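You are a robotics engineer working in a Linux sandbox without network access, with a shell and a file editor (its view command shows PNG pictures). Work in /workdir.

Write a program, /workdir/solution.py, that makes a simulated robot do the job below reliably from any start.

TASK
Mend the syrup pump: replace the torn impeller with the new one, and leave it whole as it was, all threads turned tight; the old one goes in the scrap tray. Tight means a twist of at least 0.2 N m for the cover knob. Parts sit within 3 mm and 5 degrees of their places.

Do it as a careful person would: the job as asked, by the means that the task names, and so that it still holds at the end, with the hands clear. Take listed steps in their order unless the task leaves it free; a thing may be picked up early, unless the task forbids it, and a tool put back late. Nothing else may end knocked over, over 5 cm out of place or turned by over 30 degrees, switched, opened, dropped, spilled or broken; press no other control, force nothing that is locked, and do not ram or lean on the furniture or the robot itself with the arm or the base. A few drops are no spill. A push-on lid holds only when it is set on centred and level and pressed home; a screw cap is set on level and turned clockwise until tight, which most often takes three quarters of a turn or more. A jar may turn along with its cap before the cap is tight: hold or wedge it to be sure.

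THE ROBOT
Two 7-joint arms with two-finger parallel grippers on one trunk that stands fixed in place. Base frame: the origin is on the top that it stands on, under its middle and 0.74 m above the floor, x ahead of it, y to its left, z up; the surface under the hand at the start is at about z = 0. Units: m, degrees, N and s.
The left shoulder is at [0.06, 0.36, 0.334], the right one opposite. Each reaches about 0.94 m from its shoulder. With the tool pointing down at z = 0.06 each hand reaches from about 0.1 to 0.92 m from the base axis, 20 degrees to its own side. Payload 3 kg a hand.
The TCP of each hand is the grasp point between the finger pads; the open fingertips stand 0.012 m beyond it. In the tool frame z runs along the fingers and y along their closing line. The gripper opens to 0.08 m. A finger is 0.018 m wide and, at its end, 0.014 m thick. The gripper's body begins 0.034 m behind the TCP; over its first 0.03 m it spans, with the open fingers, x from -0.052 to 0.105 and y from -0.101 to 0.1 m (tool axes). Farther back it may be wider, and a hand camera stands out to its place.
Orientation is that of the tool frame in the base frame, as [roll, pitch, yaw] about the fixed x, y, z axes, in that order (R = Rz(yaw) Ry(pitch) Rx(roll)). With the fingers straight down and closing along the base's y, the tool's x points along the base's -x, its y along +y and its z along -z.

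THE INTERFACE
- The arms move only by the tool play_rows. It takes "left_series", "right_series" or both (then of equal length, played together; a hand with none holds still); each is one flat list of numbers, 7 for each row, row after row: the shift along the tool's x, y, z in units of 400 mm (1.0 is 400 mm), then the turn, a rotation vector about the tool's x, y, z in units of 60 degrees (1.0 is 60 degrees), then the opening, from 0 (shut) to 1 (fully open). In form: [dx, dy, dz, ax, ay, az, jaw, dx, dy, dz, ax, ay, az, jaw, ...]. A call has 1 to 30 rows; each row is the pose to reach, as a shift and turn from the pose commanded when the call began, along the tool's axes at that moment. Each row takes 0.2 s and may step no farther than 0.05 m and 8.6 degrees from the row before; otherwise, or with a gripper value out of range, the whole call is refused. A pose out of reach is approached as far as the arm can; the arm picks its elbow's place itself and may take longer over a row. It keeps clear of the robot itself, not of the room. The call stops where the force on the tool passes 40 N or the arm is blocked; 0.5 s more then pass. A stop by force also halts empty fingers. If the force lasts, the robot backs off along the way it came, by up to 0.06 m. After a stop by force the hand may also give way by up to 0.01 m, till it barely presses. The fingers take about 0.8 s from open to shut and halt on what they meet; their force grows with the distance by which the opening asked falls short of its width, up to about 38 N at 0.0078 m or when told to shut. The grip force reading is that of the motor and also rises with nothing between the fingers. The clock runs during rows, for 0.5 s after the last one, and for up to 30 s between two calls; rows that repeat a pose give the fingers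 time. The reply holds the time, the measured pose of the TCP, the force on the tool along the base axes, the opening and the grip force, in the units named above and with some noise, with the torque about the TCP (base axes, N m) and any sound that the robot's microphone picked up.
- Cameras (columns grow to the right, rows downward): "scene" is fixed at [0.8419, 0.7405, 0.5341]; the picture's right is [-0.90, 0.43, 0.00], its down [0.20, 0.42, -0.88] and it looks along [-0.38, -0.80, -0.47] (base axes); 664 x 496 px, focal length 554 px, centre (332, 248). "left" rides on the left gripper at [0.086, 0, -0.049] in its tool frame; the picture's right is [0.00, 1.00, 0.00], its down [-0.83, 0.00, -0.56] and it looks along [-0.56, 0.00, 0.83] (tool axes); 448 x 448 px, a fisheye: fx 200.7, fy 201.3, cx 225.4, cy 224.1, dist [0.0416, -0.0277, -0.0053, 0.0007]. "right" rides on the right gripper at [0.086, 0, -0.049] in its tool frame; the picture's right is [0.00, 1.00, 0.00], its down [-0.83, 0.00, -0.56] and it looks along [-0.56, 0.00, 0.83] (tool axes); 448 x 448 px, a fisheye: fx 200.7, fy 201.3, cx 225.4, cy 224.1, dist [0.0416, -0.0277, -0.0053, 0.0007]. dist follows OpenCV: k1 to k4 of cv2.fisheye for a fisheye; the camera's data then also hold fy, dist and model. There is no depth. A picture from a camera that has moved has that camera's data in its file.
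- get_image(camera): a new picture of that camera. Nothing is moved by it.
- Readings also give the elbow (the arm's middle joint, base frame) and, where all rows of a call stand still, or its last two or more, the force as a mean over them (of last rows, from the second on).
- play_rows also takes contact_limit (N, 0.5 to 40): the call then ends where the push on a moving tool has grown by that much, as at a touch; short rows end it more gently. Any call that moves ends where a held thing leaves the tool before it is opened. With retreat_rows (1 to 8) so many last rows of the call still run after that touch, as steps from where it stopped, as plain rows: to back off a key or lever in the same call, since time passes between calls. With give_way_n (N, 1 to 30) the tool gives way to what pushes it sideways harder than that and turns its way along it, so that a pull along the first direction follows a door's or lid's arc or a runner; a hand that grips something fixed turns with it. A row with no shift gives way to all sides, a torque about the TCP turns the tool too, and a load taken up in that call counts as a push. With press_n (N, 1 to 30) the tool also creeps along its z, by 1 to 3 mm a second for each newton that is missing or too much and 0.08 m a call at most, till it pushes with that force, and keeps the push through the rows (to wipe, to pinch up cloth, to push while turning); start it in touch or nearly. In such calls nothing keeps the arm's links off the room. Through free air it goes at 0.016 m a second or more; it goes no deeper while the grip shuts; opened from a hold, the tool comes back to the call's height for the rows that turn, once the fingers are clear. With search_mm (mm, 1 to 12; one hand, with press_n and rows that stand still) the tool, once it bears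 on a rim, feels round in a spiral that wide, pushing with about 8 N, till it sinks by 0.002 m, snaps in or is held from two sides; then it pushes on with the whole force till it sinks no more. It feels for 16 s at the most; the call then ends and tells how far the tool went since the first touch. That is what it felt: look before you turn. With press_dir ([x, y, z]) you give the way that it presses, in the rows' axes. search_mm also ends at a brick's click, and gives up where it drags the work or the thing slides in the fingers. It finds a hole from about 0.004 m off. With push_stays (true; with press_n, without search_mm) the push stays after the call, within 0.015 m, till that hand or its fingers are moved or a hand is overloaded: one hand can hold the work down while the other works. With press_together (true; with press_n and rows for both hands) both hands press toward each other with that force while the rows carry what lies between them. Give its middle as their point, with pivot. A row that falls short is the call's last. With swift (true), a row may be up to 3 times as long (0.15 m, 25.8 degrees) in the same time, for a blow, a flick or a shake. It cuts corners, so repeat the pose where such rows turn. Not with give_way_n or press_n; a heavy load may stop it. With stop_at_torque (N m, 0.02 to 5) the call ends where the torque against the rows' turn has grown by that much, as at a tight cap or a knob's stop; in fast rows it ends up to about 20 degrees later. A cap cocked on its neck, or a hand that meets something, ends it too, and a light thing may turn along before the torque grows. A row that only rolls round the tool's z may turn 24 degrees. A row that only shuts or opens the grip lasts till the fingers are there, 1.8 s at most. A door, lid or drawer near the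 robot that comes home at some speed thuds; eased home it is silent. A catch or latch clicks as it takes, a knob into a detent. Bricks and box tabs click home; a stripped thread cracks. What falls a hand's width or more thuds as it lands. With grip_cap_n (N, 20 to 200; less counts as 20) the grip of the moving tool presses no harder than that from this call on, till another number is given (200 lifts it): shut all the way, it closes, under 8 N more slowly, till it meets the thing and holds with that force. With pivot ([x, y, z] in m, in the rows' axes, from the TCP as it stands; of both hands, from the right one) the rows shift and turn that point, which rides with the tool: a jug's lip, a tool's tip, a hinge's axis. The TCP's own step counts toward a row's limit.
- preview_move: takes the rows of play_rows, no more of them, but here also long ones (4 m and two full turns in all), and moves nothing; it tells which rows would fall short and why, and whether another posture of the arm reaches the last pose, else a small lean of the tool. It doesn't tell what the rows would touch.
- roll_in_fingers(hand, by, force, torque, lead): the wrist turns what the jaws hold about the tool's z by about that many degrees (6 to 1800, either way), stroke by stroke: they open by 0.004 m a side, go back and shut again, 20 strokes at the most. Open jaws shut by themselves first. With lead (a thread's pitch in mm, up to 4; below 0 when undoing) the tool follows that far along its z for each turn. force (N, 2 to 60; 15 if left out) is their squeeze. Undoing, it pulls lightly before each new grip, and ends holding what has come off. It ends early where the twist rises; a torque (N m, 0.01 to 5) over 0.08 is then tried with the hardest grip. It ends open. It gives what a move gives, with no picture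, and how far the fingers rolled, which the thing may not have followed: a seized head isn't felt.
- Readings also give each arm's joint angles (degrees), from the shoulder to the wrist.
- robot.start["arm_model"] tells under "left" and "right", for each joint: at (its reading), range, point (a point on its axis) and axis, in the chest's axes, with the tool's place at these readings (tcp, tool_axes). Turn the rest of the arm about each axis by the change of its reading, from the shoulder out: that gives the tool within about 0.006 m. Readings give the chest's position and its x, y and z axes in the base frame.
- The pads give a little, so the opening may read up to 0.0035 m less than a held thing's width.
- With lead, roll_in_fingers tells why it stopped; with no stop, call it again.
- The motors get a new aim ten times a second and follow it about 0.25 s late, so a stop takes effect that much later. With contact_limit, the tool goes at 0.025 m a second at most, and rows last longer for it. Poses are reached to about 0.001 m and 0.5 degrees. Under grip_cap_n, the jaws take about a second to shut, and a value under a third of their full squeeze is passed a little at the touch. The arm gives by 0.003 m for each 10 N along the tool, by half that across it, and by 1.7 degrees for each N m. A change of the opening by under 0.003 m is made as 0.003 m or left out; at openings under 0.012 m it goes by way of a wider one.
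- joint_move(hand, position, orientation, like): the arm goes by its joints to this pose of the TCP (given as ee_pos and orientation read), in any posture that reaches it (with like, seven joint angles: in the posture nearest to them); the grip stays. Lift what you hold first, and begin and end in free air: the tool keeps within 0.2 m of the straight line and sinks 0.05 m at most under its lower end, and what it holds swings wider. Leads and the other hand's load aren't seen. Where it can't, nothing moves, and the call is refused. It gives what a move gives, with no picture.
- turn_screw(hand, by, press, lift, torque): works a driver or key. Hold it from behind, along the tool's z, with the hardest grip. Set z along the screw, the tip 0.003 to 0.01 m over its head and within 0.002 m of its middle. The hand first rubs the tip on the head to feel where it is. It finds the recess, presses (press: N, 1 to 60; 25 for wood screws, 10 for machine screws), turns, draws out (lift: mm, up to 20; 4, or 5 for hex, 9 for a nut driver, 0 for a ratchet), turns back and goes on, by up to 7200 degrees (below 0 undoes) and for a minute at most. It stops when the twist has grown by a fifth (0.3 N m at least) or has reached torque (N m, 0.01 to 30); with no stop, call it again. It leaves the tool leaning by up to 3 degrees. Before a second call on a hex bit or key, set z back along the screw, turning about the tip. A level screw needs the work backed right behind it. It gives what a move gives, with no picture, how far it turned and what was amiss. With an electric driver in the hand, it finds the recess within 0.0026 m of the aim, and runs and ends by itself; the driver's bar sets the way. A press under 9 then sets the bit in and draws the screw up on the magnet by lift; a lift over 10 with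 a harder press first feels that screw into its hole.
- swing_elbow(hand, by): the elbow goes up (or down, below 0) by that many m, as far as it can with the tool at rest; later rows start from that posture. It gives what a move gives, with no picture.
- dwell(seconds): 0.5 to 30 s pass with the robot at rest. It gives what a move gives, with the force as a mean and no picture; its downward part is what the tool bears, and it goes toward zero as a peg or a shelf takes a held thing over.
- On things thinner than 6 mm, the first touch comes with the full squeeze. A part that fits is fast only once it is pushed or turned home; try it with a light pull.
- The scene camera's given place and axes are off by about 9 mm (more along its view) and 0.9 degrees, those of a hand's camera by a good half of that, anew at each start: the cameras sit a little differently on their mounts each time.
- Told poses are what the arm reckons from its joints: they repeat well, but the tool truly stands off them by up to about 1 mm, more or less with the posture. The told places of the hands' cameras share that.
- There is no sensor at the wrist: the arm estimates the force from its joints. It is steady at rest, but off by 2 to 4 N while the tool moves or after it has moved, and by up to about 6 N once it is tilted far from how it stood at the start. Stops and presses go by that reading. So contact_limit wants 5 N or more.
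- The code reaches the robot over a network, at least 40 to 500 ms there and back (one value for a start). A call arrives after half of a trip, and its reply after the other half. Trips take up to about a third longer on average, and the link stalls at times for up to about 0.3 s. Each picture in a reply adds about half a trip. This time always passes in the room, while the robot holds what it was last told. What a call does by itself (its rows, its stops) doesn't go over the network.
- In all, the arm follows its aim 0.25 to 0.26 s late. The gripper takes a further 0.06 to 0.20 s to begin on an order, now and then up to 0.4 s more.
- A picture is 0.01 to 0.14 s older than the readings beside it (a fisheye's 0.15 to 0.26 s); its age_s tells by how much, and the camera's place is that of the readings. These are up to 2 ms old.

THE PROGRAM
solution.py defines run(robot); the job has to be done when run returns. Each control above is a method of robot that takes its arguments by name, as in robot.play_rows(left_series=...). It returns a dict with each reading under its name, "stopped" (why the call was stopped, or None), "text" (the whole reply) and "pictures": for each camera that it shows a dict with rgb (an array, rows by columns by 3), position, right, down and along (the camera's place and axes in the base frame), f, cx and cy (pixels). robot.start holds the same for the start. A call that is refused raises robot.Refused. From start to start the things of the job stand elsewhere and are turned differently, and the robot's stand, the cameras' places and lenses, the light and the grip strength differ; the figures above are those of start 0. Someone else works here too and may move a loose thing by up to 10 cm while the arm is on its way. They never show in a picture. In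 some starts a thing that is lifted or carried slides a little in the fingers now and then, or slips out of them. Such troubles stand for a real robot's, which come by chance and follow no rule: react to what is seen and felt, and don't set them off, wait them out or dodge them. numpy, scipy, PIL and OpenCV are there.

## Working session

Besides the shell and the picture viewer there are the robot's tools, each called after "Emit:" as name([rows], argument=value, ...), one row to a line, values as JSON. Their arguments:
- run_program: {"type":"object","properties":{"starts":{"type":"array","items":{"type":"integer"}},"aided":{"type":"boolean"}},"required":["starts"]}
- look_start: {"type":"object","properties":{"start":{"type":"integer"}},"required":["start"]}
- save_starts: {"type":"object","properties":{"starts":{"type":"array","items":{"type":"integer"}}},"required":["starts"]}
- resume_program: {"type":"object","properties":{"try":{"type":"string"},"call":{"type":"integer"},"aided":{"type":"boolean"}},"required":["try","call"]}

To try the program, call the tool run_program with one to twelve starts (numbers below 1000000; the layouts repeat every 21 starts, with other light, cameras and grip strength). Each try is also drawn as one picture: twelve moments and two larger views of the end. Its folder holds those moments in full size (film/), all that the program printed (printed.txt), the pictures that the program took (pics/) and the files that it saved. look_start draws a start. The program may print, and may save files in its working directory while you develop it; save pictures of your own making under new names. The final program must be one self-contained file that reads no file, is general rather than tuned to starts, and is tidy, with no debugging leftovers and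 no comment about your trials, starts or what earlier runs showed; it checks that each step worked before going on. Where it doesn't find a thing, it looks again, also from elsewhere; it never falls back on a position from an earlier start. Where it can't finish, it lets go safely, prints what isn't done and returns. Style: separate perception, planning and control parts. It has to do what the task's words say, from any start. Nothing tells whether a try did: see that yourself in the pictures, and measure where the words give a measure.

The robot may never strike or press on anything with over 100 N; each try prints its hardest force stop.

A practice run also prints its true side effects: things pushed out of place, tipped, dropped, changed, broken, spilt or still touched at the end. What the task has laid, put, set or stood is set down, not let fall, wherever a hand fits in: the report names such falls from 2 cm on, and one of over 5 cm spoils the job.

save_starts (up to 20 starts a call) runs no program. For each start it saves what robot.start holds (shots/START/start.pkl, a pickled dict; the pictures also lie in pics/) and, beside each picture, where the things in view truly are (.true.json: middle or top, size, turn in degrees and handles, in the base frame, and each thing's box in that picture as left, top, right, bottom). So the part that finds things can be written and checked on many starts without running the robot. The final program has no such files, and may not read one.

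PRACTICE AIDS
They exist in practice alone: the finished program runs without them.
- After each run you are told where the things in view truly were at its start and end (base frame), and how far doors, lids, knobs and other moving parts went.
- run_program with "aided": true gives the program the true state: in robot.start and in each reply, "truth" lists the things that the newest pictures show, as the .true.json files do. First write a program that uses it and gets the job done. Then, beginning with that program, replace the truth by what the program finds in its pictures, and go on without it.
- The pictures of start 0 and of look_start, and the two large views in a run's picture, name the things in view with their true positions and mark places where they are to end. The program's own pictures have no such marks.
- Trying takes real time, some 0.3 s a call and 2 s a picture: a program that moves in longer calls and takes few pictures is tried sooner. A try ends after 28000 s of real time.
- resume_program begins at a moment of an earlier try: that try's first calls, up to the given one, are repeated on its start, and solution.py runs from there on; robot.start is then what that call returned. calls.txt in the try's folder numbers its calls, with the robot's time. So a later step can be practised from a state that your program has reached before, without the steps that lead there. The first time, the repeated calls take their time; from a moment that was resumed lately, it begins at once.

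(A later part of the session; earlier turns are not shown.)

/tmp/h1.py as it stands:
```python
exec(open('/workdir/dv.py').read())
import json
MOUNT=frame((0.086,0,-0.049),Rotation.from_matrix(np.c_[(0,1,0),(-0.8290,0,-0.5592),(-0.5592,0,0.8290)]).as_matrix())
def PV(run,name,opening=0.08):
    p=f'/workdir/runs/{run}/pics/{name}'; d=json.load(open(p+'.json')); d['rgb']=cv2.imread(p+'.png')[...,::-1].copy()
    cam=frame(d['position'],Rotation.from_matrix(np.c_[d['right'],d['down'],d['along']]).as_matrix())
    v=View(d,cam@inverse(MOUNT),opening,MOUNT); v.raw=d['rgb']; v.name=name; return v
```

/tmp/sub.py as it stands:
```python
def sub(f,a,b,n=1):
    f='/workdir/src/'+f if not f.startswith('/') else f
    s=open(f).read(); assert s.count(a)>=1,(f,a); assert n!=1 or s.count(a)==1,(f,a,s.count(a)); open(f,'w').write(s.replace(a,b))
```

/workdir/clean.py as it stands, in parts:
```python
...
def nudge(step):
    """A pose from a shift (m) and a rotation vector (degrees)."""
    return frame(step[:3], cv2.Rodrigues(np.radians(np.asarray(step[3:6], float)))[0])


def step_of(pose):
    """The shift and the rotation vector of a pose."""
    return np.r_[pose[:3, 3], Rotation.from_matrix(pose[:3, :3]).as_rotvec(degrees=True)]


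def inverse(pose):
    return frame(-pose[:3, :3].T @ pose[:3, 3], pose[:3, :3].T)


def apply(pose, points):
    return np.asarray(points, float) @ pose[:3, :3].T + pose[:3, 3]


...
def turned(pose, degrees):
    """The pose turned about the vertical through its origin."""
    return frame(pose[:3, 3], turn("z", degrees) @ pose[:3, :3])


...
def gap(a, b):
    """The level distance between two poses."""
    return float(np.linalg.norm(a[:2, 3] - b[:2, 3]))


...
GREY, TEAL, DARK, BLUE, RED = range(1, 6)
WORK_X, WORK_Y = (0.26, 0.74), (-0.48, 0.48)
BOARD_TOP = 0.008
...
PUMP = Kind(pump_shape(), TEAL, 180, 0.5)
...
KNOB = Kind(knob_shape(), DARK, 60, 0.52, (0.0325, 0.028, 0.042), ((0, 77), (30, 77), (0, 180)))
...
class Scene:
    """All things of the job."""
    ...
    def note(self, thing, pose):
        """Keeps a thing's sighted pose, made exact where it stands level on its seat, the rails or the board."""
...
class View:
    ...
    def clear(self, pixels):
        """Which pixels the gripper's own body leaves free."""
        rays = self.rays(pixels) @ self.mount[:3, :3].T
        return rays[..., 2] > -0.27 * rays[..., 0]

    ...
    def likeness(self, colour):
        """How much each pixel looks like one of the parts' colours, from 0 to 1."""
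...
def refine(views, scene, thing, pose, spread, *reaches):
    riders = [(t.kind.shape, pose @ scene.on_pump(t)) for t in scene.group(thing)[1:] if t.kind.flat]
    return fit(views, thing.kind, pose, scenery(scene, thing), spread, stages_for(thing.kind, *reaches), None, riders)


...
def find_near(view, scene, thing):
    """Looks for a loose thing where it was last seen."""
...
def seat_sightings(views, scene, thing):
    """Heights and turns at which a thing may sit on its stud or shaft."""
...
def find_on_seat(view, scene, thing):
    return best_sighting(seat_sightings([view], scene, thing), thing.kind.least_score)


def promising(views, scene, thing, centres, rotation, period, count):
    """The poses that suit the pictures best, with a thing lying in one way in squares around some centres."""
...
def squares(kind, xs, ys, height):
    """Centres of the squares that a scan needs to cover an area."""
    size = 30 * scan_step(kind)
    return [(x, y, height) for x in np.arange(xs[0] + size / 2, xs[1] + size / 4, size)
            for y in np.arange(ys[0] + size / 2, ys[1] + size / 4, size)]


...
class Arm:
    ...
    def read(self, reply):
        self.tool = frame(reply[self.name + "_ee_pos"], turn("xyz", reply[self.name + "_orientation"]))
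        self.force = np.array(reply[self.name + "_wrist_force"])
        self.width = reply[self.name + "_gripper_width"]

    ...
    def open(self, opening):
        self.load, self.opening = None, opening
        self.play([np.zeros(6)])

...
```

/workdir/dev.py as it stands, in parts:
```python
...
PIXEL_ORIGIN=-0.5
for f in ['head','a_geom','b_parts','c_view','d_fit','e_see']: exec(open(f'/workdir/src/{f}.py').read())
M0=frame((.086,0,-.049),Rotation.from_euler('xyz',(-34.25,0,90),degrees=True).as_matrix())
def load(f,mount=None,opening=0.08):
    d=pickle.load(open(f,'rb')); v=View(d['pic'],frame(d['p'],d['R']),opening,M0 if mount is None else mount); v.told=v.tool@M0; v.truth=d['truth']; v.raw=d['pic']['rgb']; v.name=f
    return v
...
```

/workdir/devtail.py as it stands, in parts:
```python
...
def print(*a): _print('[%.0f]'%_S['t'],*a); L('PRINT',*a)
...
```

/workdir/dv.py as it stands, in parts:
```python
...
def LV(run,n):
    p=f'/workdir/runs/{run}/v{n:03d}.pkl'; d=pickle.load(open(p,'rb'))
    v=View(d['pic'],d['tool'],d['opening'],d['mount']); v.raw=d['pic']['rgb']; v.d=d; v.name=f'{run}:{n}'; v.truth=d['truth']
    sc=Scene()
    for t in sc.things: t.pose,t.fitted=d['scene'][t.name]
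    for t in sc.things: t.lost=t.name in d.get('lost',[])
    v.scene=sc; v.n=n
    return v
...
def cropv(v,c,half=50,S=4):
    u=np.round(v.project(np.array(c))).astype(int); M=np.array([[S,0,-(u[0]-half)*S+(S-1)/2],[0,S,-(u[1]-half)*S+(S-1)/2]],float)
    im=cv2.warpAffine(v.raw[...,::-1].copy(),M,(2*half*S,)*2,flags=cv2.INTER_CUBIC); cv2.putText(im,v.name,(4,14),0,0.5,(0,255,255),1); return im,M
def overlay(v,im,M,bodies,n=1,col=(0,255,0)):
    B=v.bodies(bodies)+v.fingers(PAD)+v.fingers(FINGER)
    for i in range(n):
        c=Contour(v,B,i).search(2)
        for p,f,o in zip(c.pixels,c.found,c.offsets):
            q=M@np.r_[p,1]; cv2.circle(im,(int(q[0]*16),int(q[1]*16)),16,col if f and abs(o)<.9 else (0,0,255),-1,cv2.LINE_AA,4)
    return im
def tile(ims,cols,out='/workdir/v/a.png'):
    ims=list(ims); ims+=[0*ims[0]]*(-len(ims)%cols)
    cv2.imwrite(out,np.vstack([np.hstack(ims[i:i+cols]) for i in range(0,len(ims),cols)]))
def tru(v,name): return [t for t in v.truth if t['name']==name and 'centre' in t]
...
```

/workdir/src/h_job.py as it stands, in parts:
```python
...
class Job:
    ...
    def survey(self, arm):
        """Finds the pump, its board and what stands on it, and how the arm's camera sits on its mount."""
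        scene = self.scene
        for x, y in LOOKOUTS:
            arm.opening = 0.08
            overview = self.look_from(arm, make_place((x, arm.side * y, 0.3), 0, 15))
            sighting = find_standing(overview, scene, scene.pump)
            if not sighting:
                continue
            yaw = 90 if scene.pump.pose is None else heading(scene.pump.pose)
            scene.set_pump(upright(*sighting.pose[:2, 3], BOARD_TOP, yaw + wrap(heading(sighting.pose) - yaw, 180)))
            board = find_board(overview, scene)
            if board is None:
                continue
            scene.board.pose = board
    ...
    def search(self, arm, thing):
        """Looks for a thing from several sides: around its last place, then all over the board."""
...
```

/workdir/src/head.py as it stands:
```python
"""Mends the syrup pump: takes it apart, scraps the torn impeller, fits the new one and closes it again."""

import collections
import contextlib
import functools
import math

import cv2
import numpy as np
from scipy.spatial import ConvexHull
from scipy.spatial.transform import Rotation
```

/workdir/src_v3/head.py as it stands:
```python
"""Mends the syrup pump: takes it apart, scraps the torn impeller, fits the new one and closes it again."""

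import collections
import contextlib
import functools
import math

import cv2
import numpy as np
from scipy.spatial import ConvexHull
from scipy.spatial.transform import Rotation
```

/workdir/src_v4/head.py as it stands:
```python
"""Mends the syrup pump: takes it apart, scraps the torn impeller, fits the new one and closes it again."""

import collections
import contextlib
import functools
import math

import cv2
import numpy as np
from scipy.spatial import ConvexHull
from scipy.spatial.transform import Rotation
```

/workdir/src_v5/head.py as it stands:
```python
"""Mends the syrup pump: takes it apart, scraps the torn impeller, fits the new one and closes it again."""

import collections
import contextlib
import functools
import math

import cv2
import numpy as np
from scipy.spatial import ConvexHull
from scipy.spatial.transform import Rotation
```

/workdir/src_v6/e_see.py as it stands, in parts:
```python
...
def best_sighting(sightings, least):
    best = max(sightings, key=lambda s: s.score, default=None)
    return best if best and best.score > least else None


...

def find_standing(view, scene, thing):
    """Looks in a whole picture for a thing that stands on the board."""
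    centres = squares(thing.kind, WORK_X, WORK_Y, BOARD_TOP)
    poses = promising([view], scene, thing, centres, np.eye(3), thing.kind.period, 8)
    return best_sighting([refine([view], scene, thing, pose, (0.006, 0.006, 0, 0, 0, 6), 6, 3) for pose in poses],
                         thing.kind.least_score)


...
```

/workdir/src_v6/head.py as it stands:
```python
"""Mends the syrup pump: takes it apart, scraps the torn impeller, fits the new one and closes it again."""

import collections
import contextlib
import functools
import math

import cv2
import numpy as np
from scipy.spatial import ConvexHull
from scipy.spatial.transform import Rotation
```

View /workdir/v/a.png

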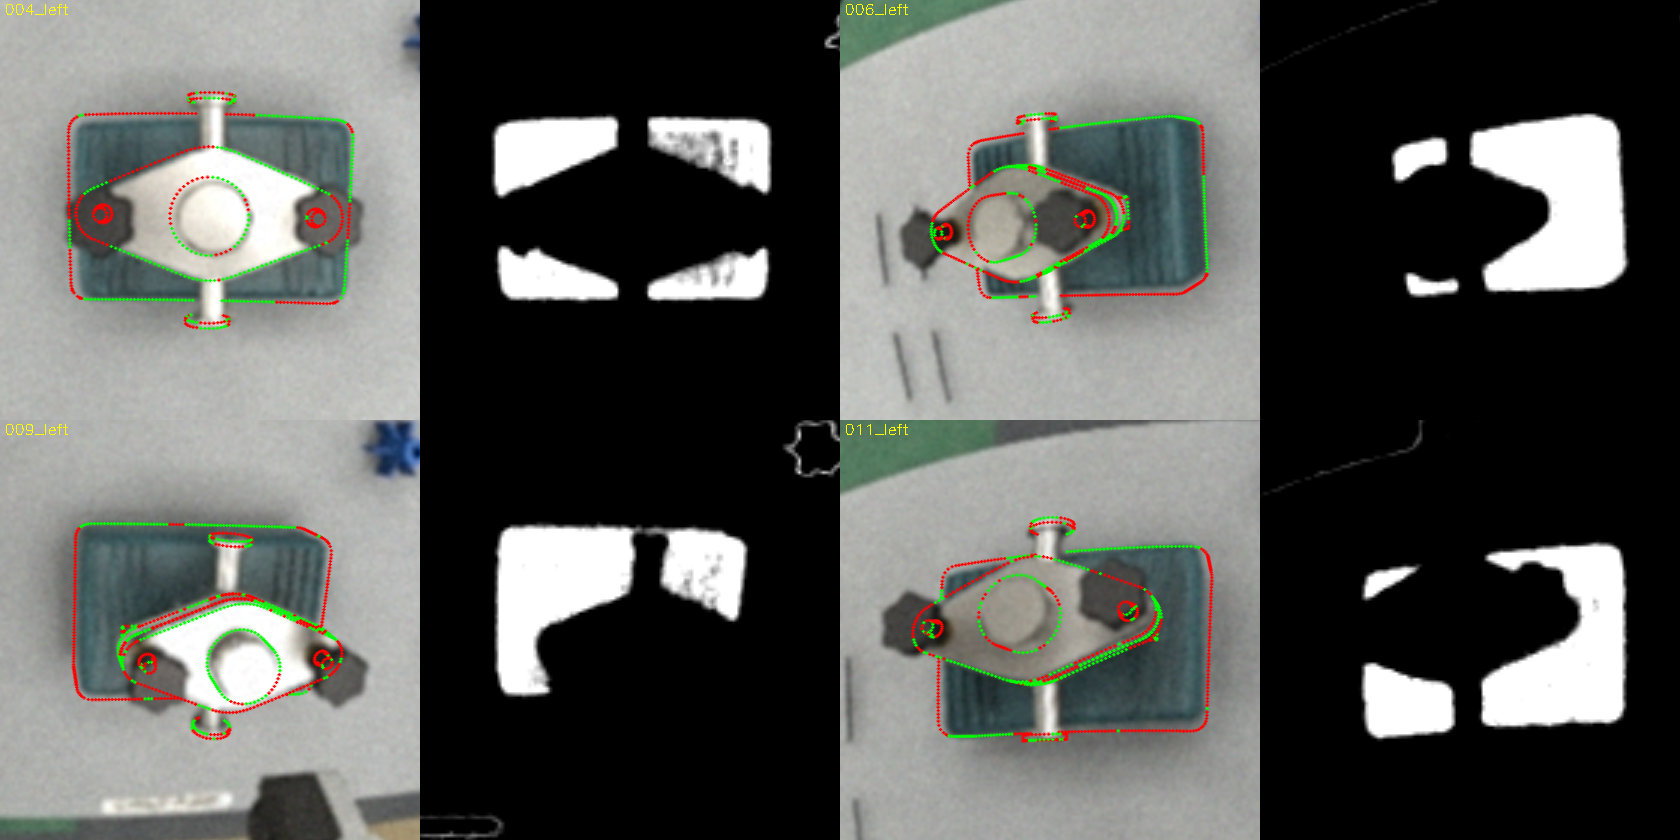

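```bash
cd /workdir && cat > /tmp/h3.py <<'E'
exec(open('/tmp/h1.py').read())
import multiprocessing as mp
cv2.setNumThreads(1)
runs=sorted({os.path.dirname(p).split('/')[-1] for p in glob.glob('/workdir/runs/02[4-7]_*/v009.pkl')+glob.glob('/workdir/runs/01[89]_*/v009.pkl')})
seen={}
for r in runs: seen.setdefault(r.split('_')[1],r)
runs=list(seen.values())
def mounts(run):
    out=[]
    for a in (1,5):
        d=pickle.load(open(f'/workdir/runs/{run}/v{a:03d}.pkl','rb'))
        for n in range(9,40):
            e=pickle.load(open(f'/workdir/runs/{run}/v{n:03d}.pkl','rb')) if os.path.exists(f'/workdir/runs/{run}/v{n:03d}.pkl') else None
            if e and (n>=9) and e['pic']['cx']==d['pic']['cx'] and ((a==5)==(n==9) or a==1 and np.abs(e['mount']-pickle.load(open(f'/workdir/runs/{run}/v009.pkl','rb'))['mount']).max()>1e-9):
                out.append((a,d['mount'],e['mount'])); break
    return out
if __name__=='__main__':
    E=np.array([step_of(inverse(m0)@m1) for r in runs for a,m0,m1 in mounts(r)]); E[:,:3]*=1e3
    print(len(runs),len(E),'mean',E.mean(0),'sd',E.std(0),'max',abs(E).max(0))
    for n in ('004','006','009','011'):
        v=PV('028_start210',n+'_left'); sc=Scene(); th=sc.pump
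        ps=promising([v],sc,th,squares(PUMP,WORK_X,WORK_Y,BOARD_TOP),np.eye(3),180,8)
        ss=sorted([refine([v],sc,th,p,(0.006,0.006,0.01,0,0,6),6,4,3) for p in ps],key=lambda s:-s.score)
        print(n,[(round(s.score,2),(s.pose[:3,3]*1e3).round().tolist()) for s in ss[:2]])
E
python3 /tmp/h3.py; grep -h "find_standing" runs/02[4-7]_*/log.txt runs/01[89]_*/log.txt | awk '{n=$3; for(i=3;i<=NF;i++) if($i ~ /^e0|^NONE/){print n,$i; break}}' | sort | awk '{a[$1]=a[$1]" "$2} END{for(k in a) print k,substr(a[k],1,150)}'
```

```text
24 48 mean [ 0.01 -0.6  -0.8   0.01 -0.16  0.17] sd [2.63 2.26 3.83 0.24 0.24 0.37] max [ 5.41  5.57 12.39  0.72  0.69  1.08]
004 [(np.float64(0.77), [525.0, 21.0, -0.0]), (np.float64(0.28), [525.0, -2.0, -2.0])]
006 [(np.float64(0.66), [527.0, 20.0, -3.0]), (np.float64(0.4), [526.0, -1.0, -2.0])]
009 [(np.float64(0.61), [524.0, 21.0, 1.0]), (np.float64(0.33), [548.0, -3.0, 8.0])]
011 [(np.float64(0.72), [525.0, 20.0, -3.0]), (np.float64(0.35), [524.0, 2.0, -6.0])]
scrap  e0.57 e0.61 e0.62 e0.62 e0.63 e0.63 e0.64 e0.65 e0.65 e0.66 e0.66 e0.66 e0.66 e0.67 e0.67 e0.67 e0.67 e0.67 e0.67 e0.67 e0.68 e0.69 e0.70 e0.70 e0.71
new  e0.64 e0.64 e0.65 e0.65 e0.67 e0.67 e0.67 e0.67 e0.68 e0.68 e0.69 e0.70 e0.70 e0.70 e0.71 e0.72 e0.72 e0.73 e0.73 e0.74 e0.74 e0.74 e0.74 e0.75 e0.75
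pump  NONE NONE NONE e0.51 e0.52 e0.56 e0.58 e0.58 e0.59 e0.59 e0.60 e0.61 e0.61 e0.61 e0.61 e0.61 e0.61 e0.63 e0.63 e0.63 e0.64 e0.66 e0.67 e0.68 e0.69 e0
```

```bash
cd /workdir && python3 - <<'E'
exec(open('/tmp/sub.py').read())
sub('e_see.py','''    """Looks in a whole picture for a thing that stands on the board."""
    centres = squares(thing.kind, WORK_X, WORK_Y, BOARD_TOP)
    poses = promising([view], scene, thing, centres, np.eye(3), thing.kind.period, 8)
    return best_sighting([refine([view], scene, thing, pose, (0.006, 0.006, 0, 0, 0, 6), 6, 3) for pose in poses],
                         thing.kind.least_score)''','''    """Looks in a whole picture for a thing that stands on the board, at a height that is unsure by so much."""
    centres, spread = squares(thing.kind, WORK_X, WORK_Y, BOARD_TOP), (0.006, 0.006, unsure, 0, 0, 6)
    poses = promising([view], scene, thing, centres, np.eye(3), thing.kind.period, 8)
    return best_sighting([refine([view], scene, thing, pose, spread, 6, 4, 3) for pose in poses],
                         thing.kind.least_score)''')
sub('e_see.py','def find_standing(view, scene, thing):','def find_standing(view, scene, thing, unsure=0.0):')
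sub('h_job.py','find_standing(overview, scene, scene.pump)','find_standing(overview, scene, scene.pump, 0.012)')
E
cat > /tmp/h4.py <<'E'
exec(open('/tmp/h3.py').read().split("if __name__")[0])
for f in ('g_arm','h_job'): exec(open(f'/workdir/src/{f}.py').read())
K=float(sys.argv[1]); _cal=calibrate; _fs=find_standing; LOG=[]
def calibrate(*a):
    r=_cal(*a); LOG.append('c%.2f'%r); return r
def find_standing(*a):
    s=_fs(*a); LOG.append(a[2].name[:3]+('%.2f'%s.score if s else 'NONE')); return s
def job(run):
    ms=mounts(run); rng=np.random.default_rng(abs(hash(run))%1000+int(K*10)); out=[]
    t=open(f'/workdir/runs/{run}/log.txt').read()
    if len(ms)<2 or 'pump NONE' in t[:t.index('FETCH')] or t[:t.index('FETCH')].count('LOOK')!=8: return []
    J=Job.__new__(Job); J.scene=Scene(); ref=LV(run,9).scene
    for a,m0,m1 in ms:
        err=rng.normal(size=6)*np.r_[.0026,.0026,.004,.3,.3,.35]*K
        arm=type('A',(),{})(); arm.side=1 if a==1 else -1; arm.mount=m1@nudge(err); it=iter(range(a,a+4)); LOG.clear()
        def look(arm,place):
            v=LV(run,next(it)); v.mount=arm.mount; return v
        J.look_from=look
        try: J.survey(arm); res='ok'
        except StopIteration: res='FAIL'
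        d=step_of(inverse(m1)@arm.mount); d[:3]*=1e3
        e=[gap(getattr(J.scene,n).pose,getattr(ref,n).pose)*1e3 if getattr(J.scene,n).pose is not None and getattr(ref,n).pose is not None else -1 for n in('pump','tray','new','rails')]
        out.append((res,f'{run} {a} {res} err {(err[:3]*1e3).round()} {" ".join(LOG)} left {d[:3].round(1)} {np.round(e,1)}',abs(d[:3]).max(),max(e),LOG[0]))
    return out
R=sum(mp.Pool(2).map(job,runs,1),[])
print(len(R),'fails',sum(r[0]!='ok' for r in R),'first scores',sorted(r[4] for r in R)[:8])
for r in R:
    if r[0]!='ok' or r[2]>1 or r[3]>1.5: print(r[1])
E
time python3 /tmp/h4.py 2
```

```text
multiprocessing.pool.RemoteTraceback: 
"""
Traceback (most recent call last):
  File "/tmp/h4.py", line 19, in job
    try: J.survey(arm); res='ok'
         ~~~~~~~~^^^^^
  File "<string>", line 63, in survey
Missing: the pump was not found
"""

The above exception was the direct cause of the following exception:

Traceback (most recent call last):
  File "/tmp/h4.py", line 25, in <module>
    R=sum(mp.Pool(2).map(job,runs,1),[])
          ~~~~~~~~~~~~~~^^^^^^^^^^^^
Missing: the pump was not found

real	0m50.864s
user	1m34.179s
sys	0m0.148s
```

```bash
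cd /workdir && sed -i 's/except StopIteration:/except (StopIteration,Missing):/; s/abs(hash(run))%1000/int(run.split("start")[1])*7/' /tmp/h4.py && time python3 /tmp/h4.py 2
```

```text
22 fails 0 first scores ['pum0.52', 'pum0.59', 'pum0.62', 'pum0.74', 'pum0.75', 'pum0.75', 'pum0.75', 'pum0.76']
019_start3 1 ok err [-6.  1. -0.] pum0.76 c0.90 c0.87 c0.87 scr0.76 new0.82 left [-7.4  4.2 -4.8] [0.4 1.  0.7 0.8]
019_start8 1 ok err [-3.  9.  8.] pum0.81 c0.92 c0.87 c0.86 scr0.82 new0.81 left [ 7.   2.  -2.5] [0.6 3.5 0.9 0.7]
019_start9 1 ok err [-8. -2. -0.] pum0.75 c0.91 c0.84 c0.83 scr0.76 new0.78 left [ 7.6  5.6 -2.1] [0.6 0.4 0.3 0.7]
024_start0 1 ok err [-2.  6. 11.] pum0.77 c0.83 c0.82 c0.82 scr0.67 new0.74 left [-9.2  8.   2.4] [0.2 1.5 1.6 0.9]
024_start12 1 ok err [ 3.  3. -5.] pum0.75 c0.86 c0.81 c0.81 scr0.77 new0.69 left [ 5.4 -8.7  0.7] [0.4 1.8 1.1 1. ]
026_start101 1 ok err [ 9. -5.  4.] pum0.62 c0.88 c0.84 c0.84 scr0.74 new0.74 left [ 3.8  2.2 -1.4] [0.5 4.6 0.8 0.6]
026_start101 5 ok err [-2.  0.  4.] pum0.83 c0.84 c0.84 c0.86 scr0.68 new0.77 left [ 0.1  0.  -0. ] [0.  3.8 0.1 0.1]
026_start104 1 ok err [  4. -12.   6.] pum0.77 c0.94 c0.87 c0.85 scr0.78 new0.82 left [-3.  -1.4  5.1] [1.1 5.4 1.9 1.2]
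026_start107 1 ok err [-2. -3. -5.] pum0.52 c0.88 c0.87 c0.84 scr0.81 new0.80 left [-0.3  1.5  3.1] [0.8 1.1 1.  1.2]
026_start110 1 ok err [-6. -1. 11.] pum0.59 c0.88 c0.86 c0.85 scr0.75 new0.84 left [-5.3 -6.1 -6.4] [0.6 3.3 1.6 1.2]
026_start113 1 ok err [-1. -6.  6.] pum0.79 c0.91 c0.87 c0.86 scr0.79 new0.81 left [2.6 1.4 2.1] [0.5 1.1 0.5 1.2]
026_start113 5 ok err [ -5.  -2. -11.] pum0.83 c0.93 c0.84 c0.85 scr0.78 new0.82 left [ 0. -0. -0.] [0.  2.8 0.1 0. ]
026_start116 1 ok err [-9.  2. 18.] pum0.82 c0.89 c0.85 c0.86 scr0.79 new0.83 left [-2.4 -2.1  3.1] [0.8 1.6 0.8 0.5]
real	0m51.900s
user	1m36.780s
sys	0m0.334s
```

```bash
cd /workdir && python3 - <<'E'
s=open('/tmp/h3.py').read()
s=s.replace("((a==5)==(n==9) or a==1 and np.abs","(a==5 and n==9 or a==1 and np.abs").replace("range(9,40)","range(9,70)")
open('/tmp/h3.py','w').write(s)
s=open('/tmp/h4.py').read()
s=s.replace("""t[:t.index('FETCH')].count('LOOK')!=8: return []""","""t[:t.index('FETCH')].count('LOOK')!=8: return []""").replace("if r[0]!='ok' or r[2]>1 or r[3]>1.5","if r[0]!='ok' or r[2]>1 or r[4]<'pum0.6' or 'NONE' in r[1]").replace("def job(run):\n","def job(c):\n    run,seed=c\n").replace("+int(K*10)","+int(K*10)+1000*seed").replace("map(job,runs,1)","map(job,[(r,k) for r in runs for k in range(4)],1)")
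open('/tmp/h4.py','w').write(s)
E
python3 /tmp/h3.py | head -1; for r in 018_start1 018_start10 019_start16 025_start6; do sed -n '1,/^FETCH/p' runs/$r/log.txt | grep -c LOOK; done; time python3 /tmp/h4.py 2
```

```text
24 43 mean [-0.24 -0.32 -0.84  0.06 -0.13  0.12] sd [2.12 2.23 3.2  0.26 0.24 0.28] max [ 5.41  7.3  12.39  1.06  0.99  1.03]
4
4
8
8
72 fails 1 first scores ['pum0.64', 'pum0.67', 'pum0.70', 'pum0.71', 'pum0.71', 'pum0.72', 'pum0.73', 'pum0.73']
026_start113 1 FAIL err [-12.  13.  -0.] pum0.82 c0.94 c0.53 c0.48 left [-11.1  11.8   5.3] [16.3 -1.  -1.  -1. ]
real	3m0.334s
user	5m56.207s
sys	0m1.278s
```

```bash
cd /workdir; python3 - <<'E'
import glob,re,collections,numpy as np
D=collections.defaultdict(list)
for f in glob.glob('runs/02[5-7]_*/log.txt'):
    for l in open(f):
        m=re.match(r'\s+(find_\w+) v(\d+) (.*?) (?:NONE|e([\d.]+) c([\d.]+) s([\d.]+))',l)
        if m:
            s=float(m[4])*float(m[5])*min(1,float(m[6])/.5) if m[4] else 0
            D[m[1],re.sub('right |left ','',m[3])].append((round(s,2),f.split('/')[1][2:]+':'+m[2]))
for k,v in sorted(D.items()):
    v.sort(); ok=[s for s,_ in v if s]
    print(k,len(v),'none',[n for s,n in v if not s][:5],'low',ok[:4],'med',np.median(ok))
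E
```

```text
('find_in_hand', 'cover') 27 none [] low [0.61, 0.61, 0.62, 0.63] med 0.71
('find_in_hand', 'knob') 55 none ['6_start101:051'] low [0.53, 0.57, 0.63, 0.64] med 0.745
('find_in_hand', 'new impeller') 30 none [] low [0.56, 0.63, 0.65, 0.65] med 0.735
('find_in_hand', 'wear plate') 26 none [] low [0.74, 0.76, 0.76, 0.78] med 0.81
('find_lost', 'cover') 1 none [] low [0.81] med 0.81
('find_lost', 'knob') 12 none [] low [0.72, 0.72, 0.72, 0.73] med 0.73
('find_lost', 'new impeller') 2 none [] low [0.84, 0.88] med 0.86
('find_lost', 'wear plate') 1 none [] low [0.85] med 0.85
('find_near', 'cover') 11 none [] low [0.7, 0.77, 0.77, 0.81] med 0.82
('find_near', 'knob') 29 none ['5_start6:035', '5_start6:039', '5_start6:043', '6_start101:046', '6_start101:052'] low [0.65, 0.7, 0.71, 0.71] med 0.765
('find_near', 'new impeller') 29 none [] low [0.84, 0.84, 0.84, 0.84] med 0.87
('find_near', 'pump') 297 none [] low [0.6, 0.64, 0.65, 0.65] med 0.8
('find_near', 'scrap tray') 16 none [] low [0.56, 0.58, 0.58, 0.59] med 0.595
('find_near', 'torn impeller') 12 none [] low [0.63, 0.67, 0.67, 0.67] med 0.71
('find_near', 'wear plate') 11 none [] low [0.85, 0.89, 0.9, 0.9] med 0.92
('find_on_seat', 'cover') 26 none [] low [0.8, 0.82, 0.84, 0.85] med 0.88
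('find_on_seat', 'knob') 127 none ['5_start10:043', '5_start10:048', '5_start10:056', '5_start10:060'] low [0.52, 0.55, 0.56, 0.57] med 0.77
('find_on_seat', 'new impeller') 36 none [] low [0.75, 0.76, 0.77, 0.77] med 0.8
('find_on_seat', 'torn impeller') 16 none [] low [0.59, 0.6, 0.61, 0.63] med 0.65
('find_on_seat', 'wear plate') 26 none [] low [0.87, 0.87, 0.88, 0.88] med 0.915
('find_standing', 'new impeller') 32 none [] low [0.64, 0.65, 0.65, 0.67] med 0.79
('find_standing', 'pump') 34 none ['7_start2:001', '7_start6:001'] low [0.51, 0.52, 0.56, 0.58] med 0.755
('find_standing', 'scrap tray') 32 none [] low [0.61, 0.63, 0.65, 0.66] med 0.73
```

```bash
cd /workdir && cat > /tmp/h5.py <<'E'
exec(open('/workdir/dv.py').read())
import re
ims=[]
for run,n in (('025_start6',35),('025_start10',43),('025_start10',56),('026_start101',46)):
    v=LV(run,n); sc=v.scene; t=open(f'/workdir/runs/{run}/log.txt').read()
    name=re.search(r'v%03d (\w+ knob) NONE'%n,t)[1]; th=[k for k in sc.knobs if k.name==name][0]
    if th.fitted:
        sc.note(sc.pump,find_near(v,sc,sc.pump).pose); ss=seat_sightings([v],sc,th)
    else: ss=[refine([v],sc,th,turned(th.pose,y),(0.003,0.003,0,0,0,6),5,3) for y in (0,15,30,45)]
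    s=max(ss,key=lambda s:s.score); print(run,n,name,th.fitted,'%.2f e%.2f c%.2f s%.2f'%(s.score,s.edges,s.colour,s.seen),s.pose[:3,3]*1e3,th.pose[:3,3]*1e3,[x['centre'] for x in tru(v,'cover knob')] if v.truth else '')
    im,M=cropv(v,apply(th.pose,KNOB.middle),50,4); ims.append(im.copy()); ims.append(overlay(v,im,M,[(KNOB.shape,s.pose)]))
    ims.append(cv2.cvtColor((cv2.warpAffine(v.likeness(DARK),M,im.shape[:2])*255).astype(np.uint8),cv2.COLOR_GRAY2BGR))
tile([cv2.resize(i,(270,270),interpolation=cv2.INTER_AREA) for i in ims],6)
E
python3 /tmp/h5.py
```

```text
025_start6 35 right knob False 0.00 e0.00 c0.00 s1.00 [ 453.9  -120.27    8.07] [ 453.9  -120.27    8.07] [[0.509, -0.128, 0.02], [0.524, 0.066, 0.124]]
025_start10 43 right knob True 0.43 e0.43 c1.00 s1.00 [526.58 -25.33 108.48] [526.7  -25.34 108.59] [[0.525, -0.026, 0.124], [0.526, 0.066, 0.124]]
025_start10 56 left knob True 0.50 e0.50 c1.00 s1.00 [526.35  66.62 108.89] [526.52  66.58 109.01] [[0.525, -0.026, 0.124], [0.526, 0.066, 0.124]]
026_start101 46 right knob False 0.00 e0.05 c0.00 s1.00 [ 453.76 -119.86    8.08] [ 453.92 -120.32    8.08] 
```

View /workdir/v/a.png

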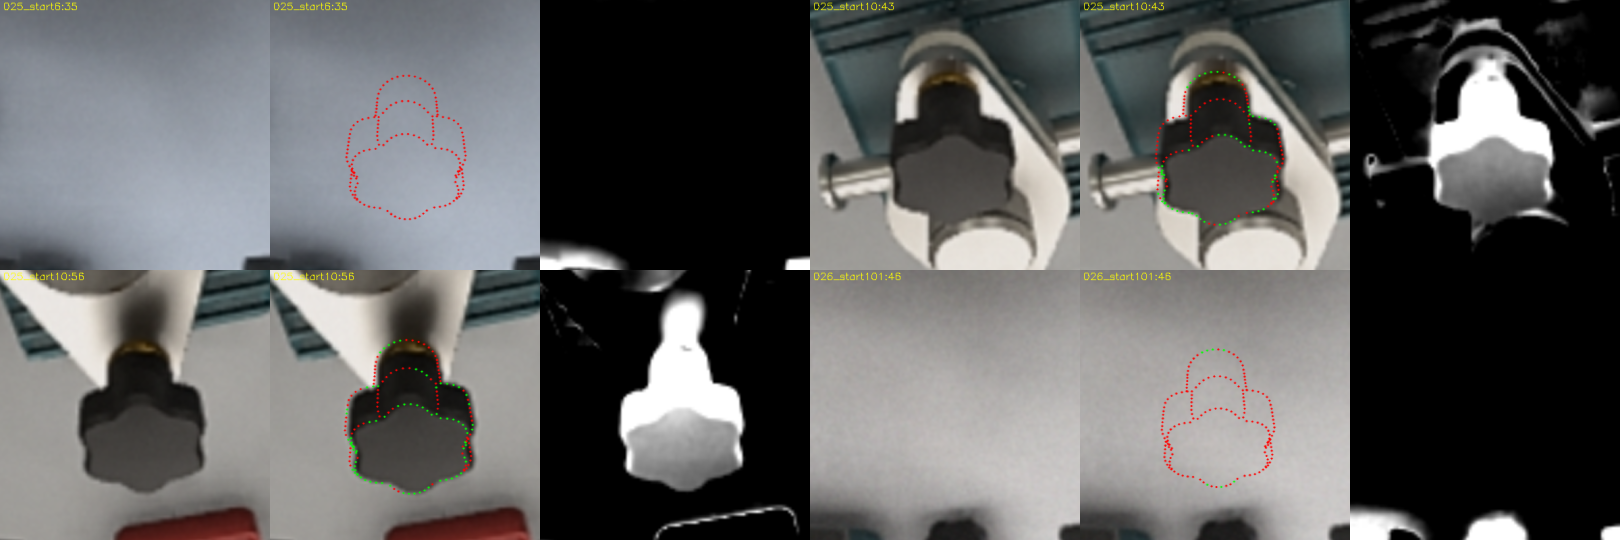

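```bash
cd /workdir && python3 - <<'E'
exec(open('/tmp/sub.py').read())
sub('e_see.py','''    return best_sighting(seat_sightings([view], scene, thing), thing.kind.least_score)''','''    """Looks for a fitted thing. Where its colour vouches for it, fewer edges will do."""
    return best_sighting(seat_sightings([view], scene, thing), 0.38 if thing.kind.colour else thing.kind.least_score)''')
E
./build.sh && cmp clean.py solution.py && awk 'length>120' solution.py | wc -l; rm -rf src_v7; cp -r src src_v7; md5sum solution.py
```

```text
0
5fc5b4e1fa7d468b0a7271fe99d10b16  solution.py
```

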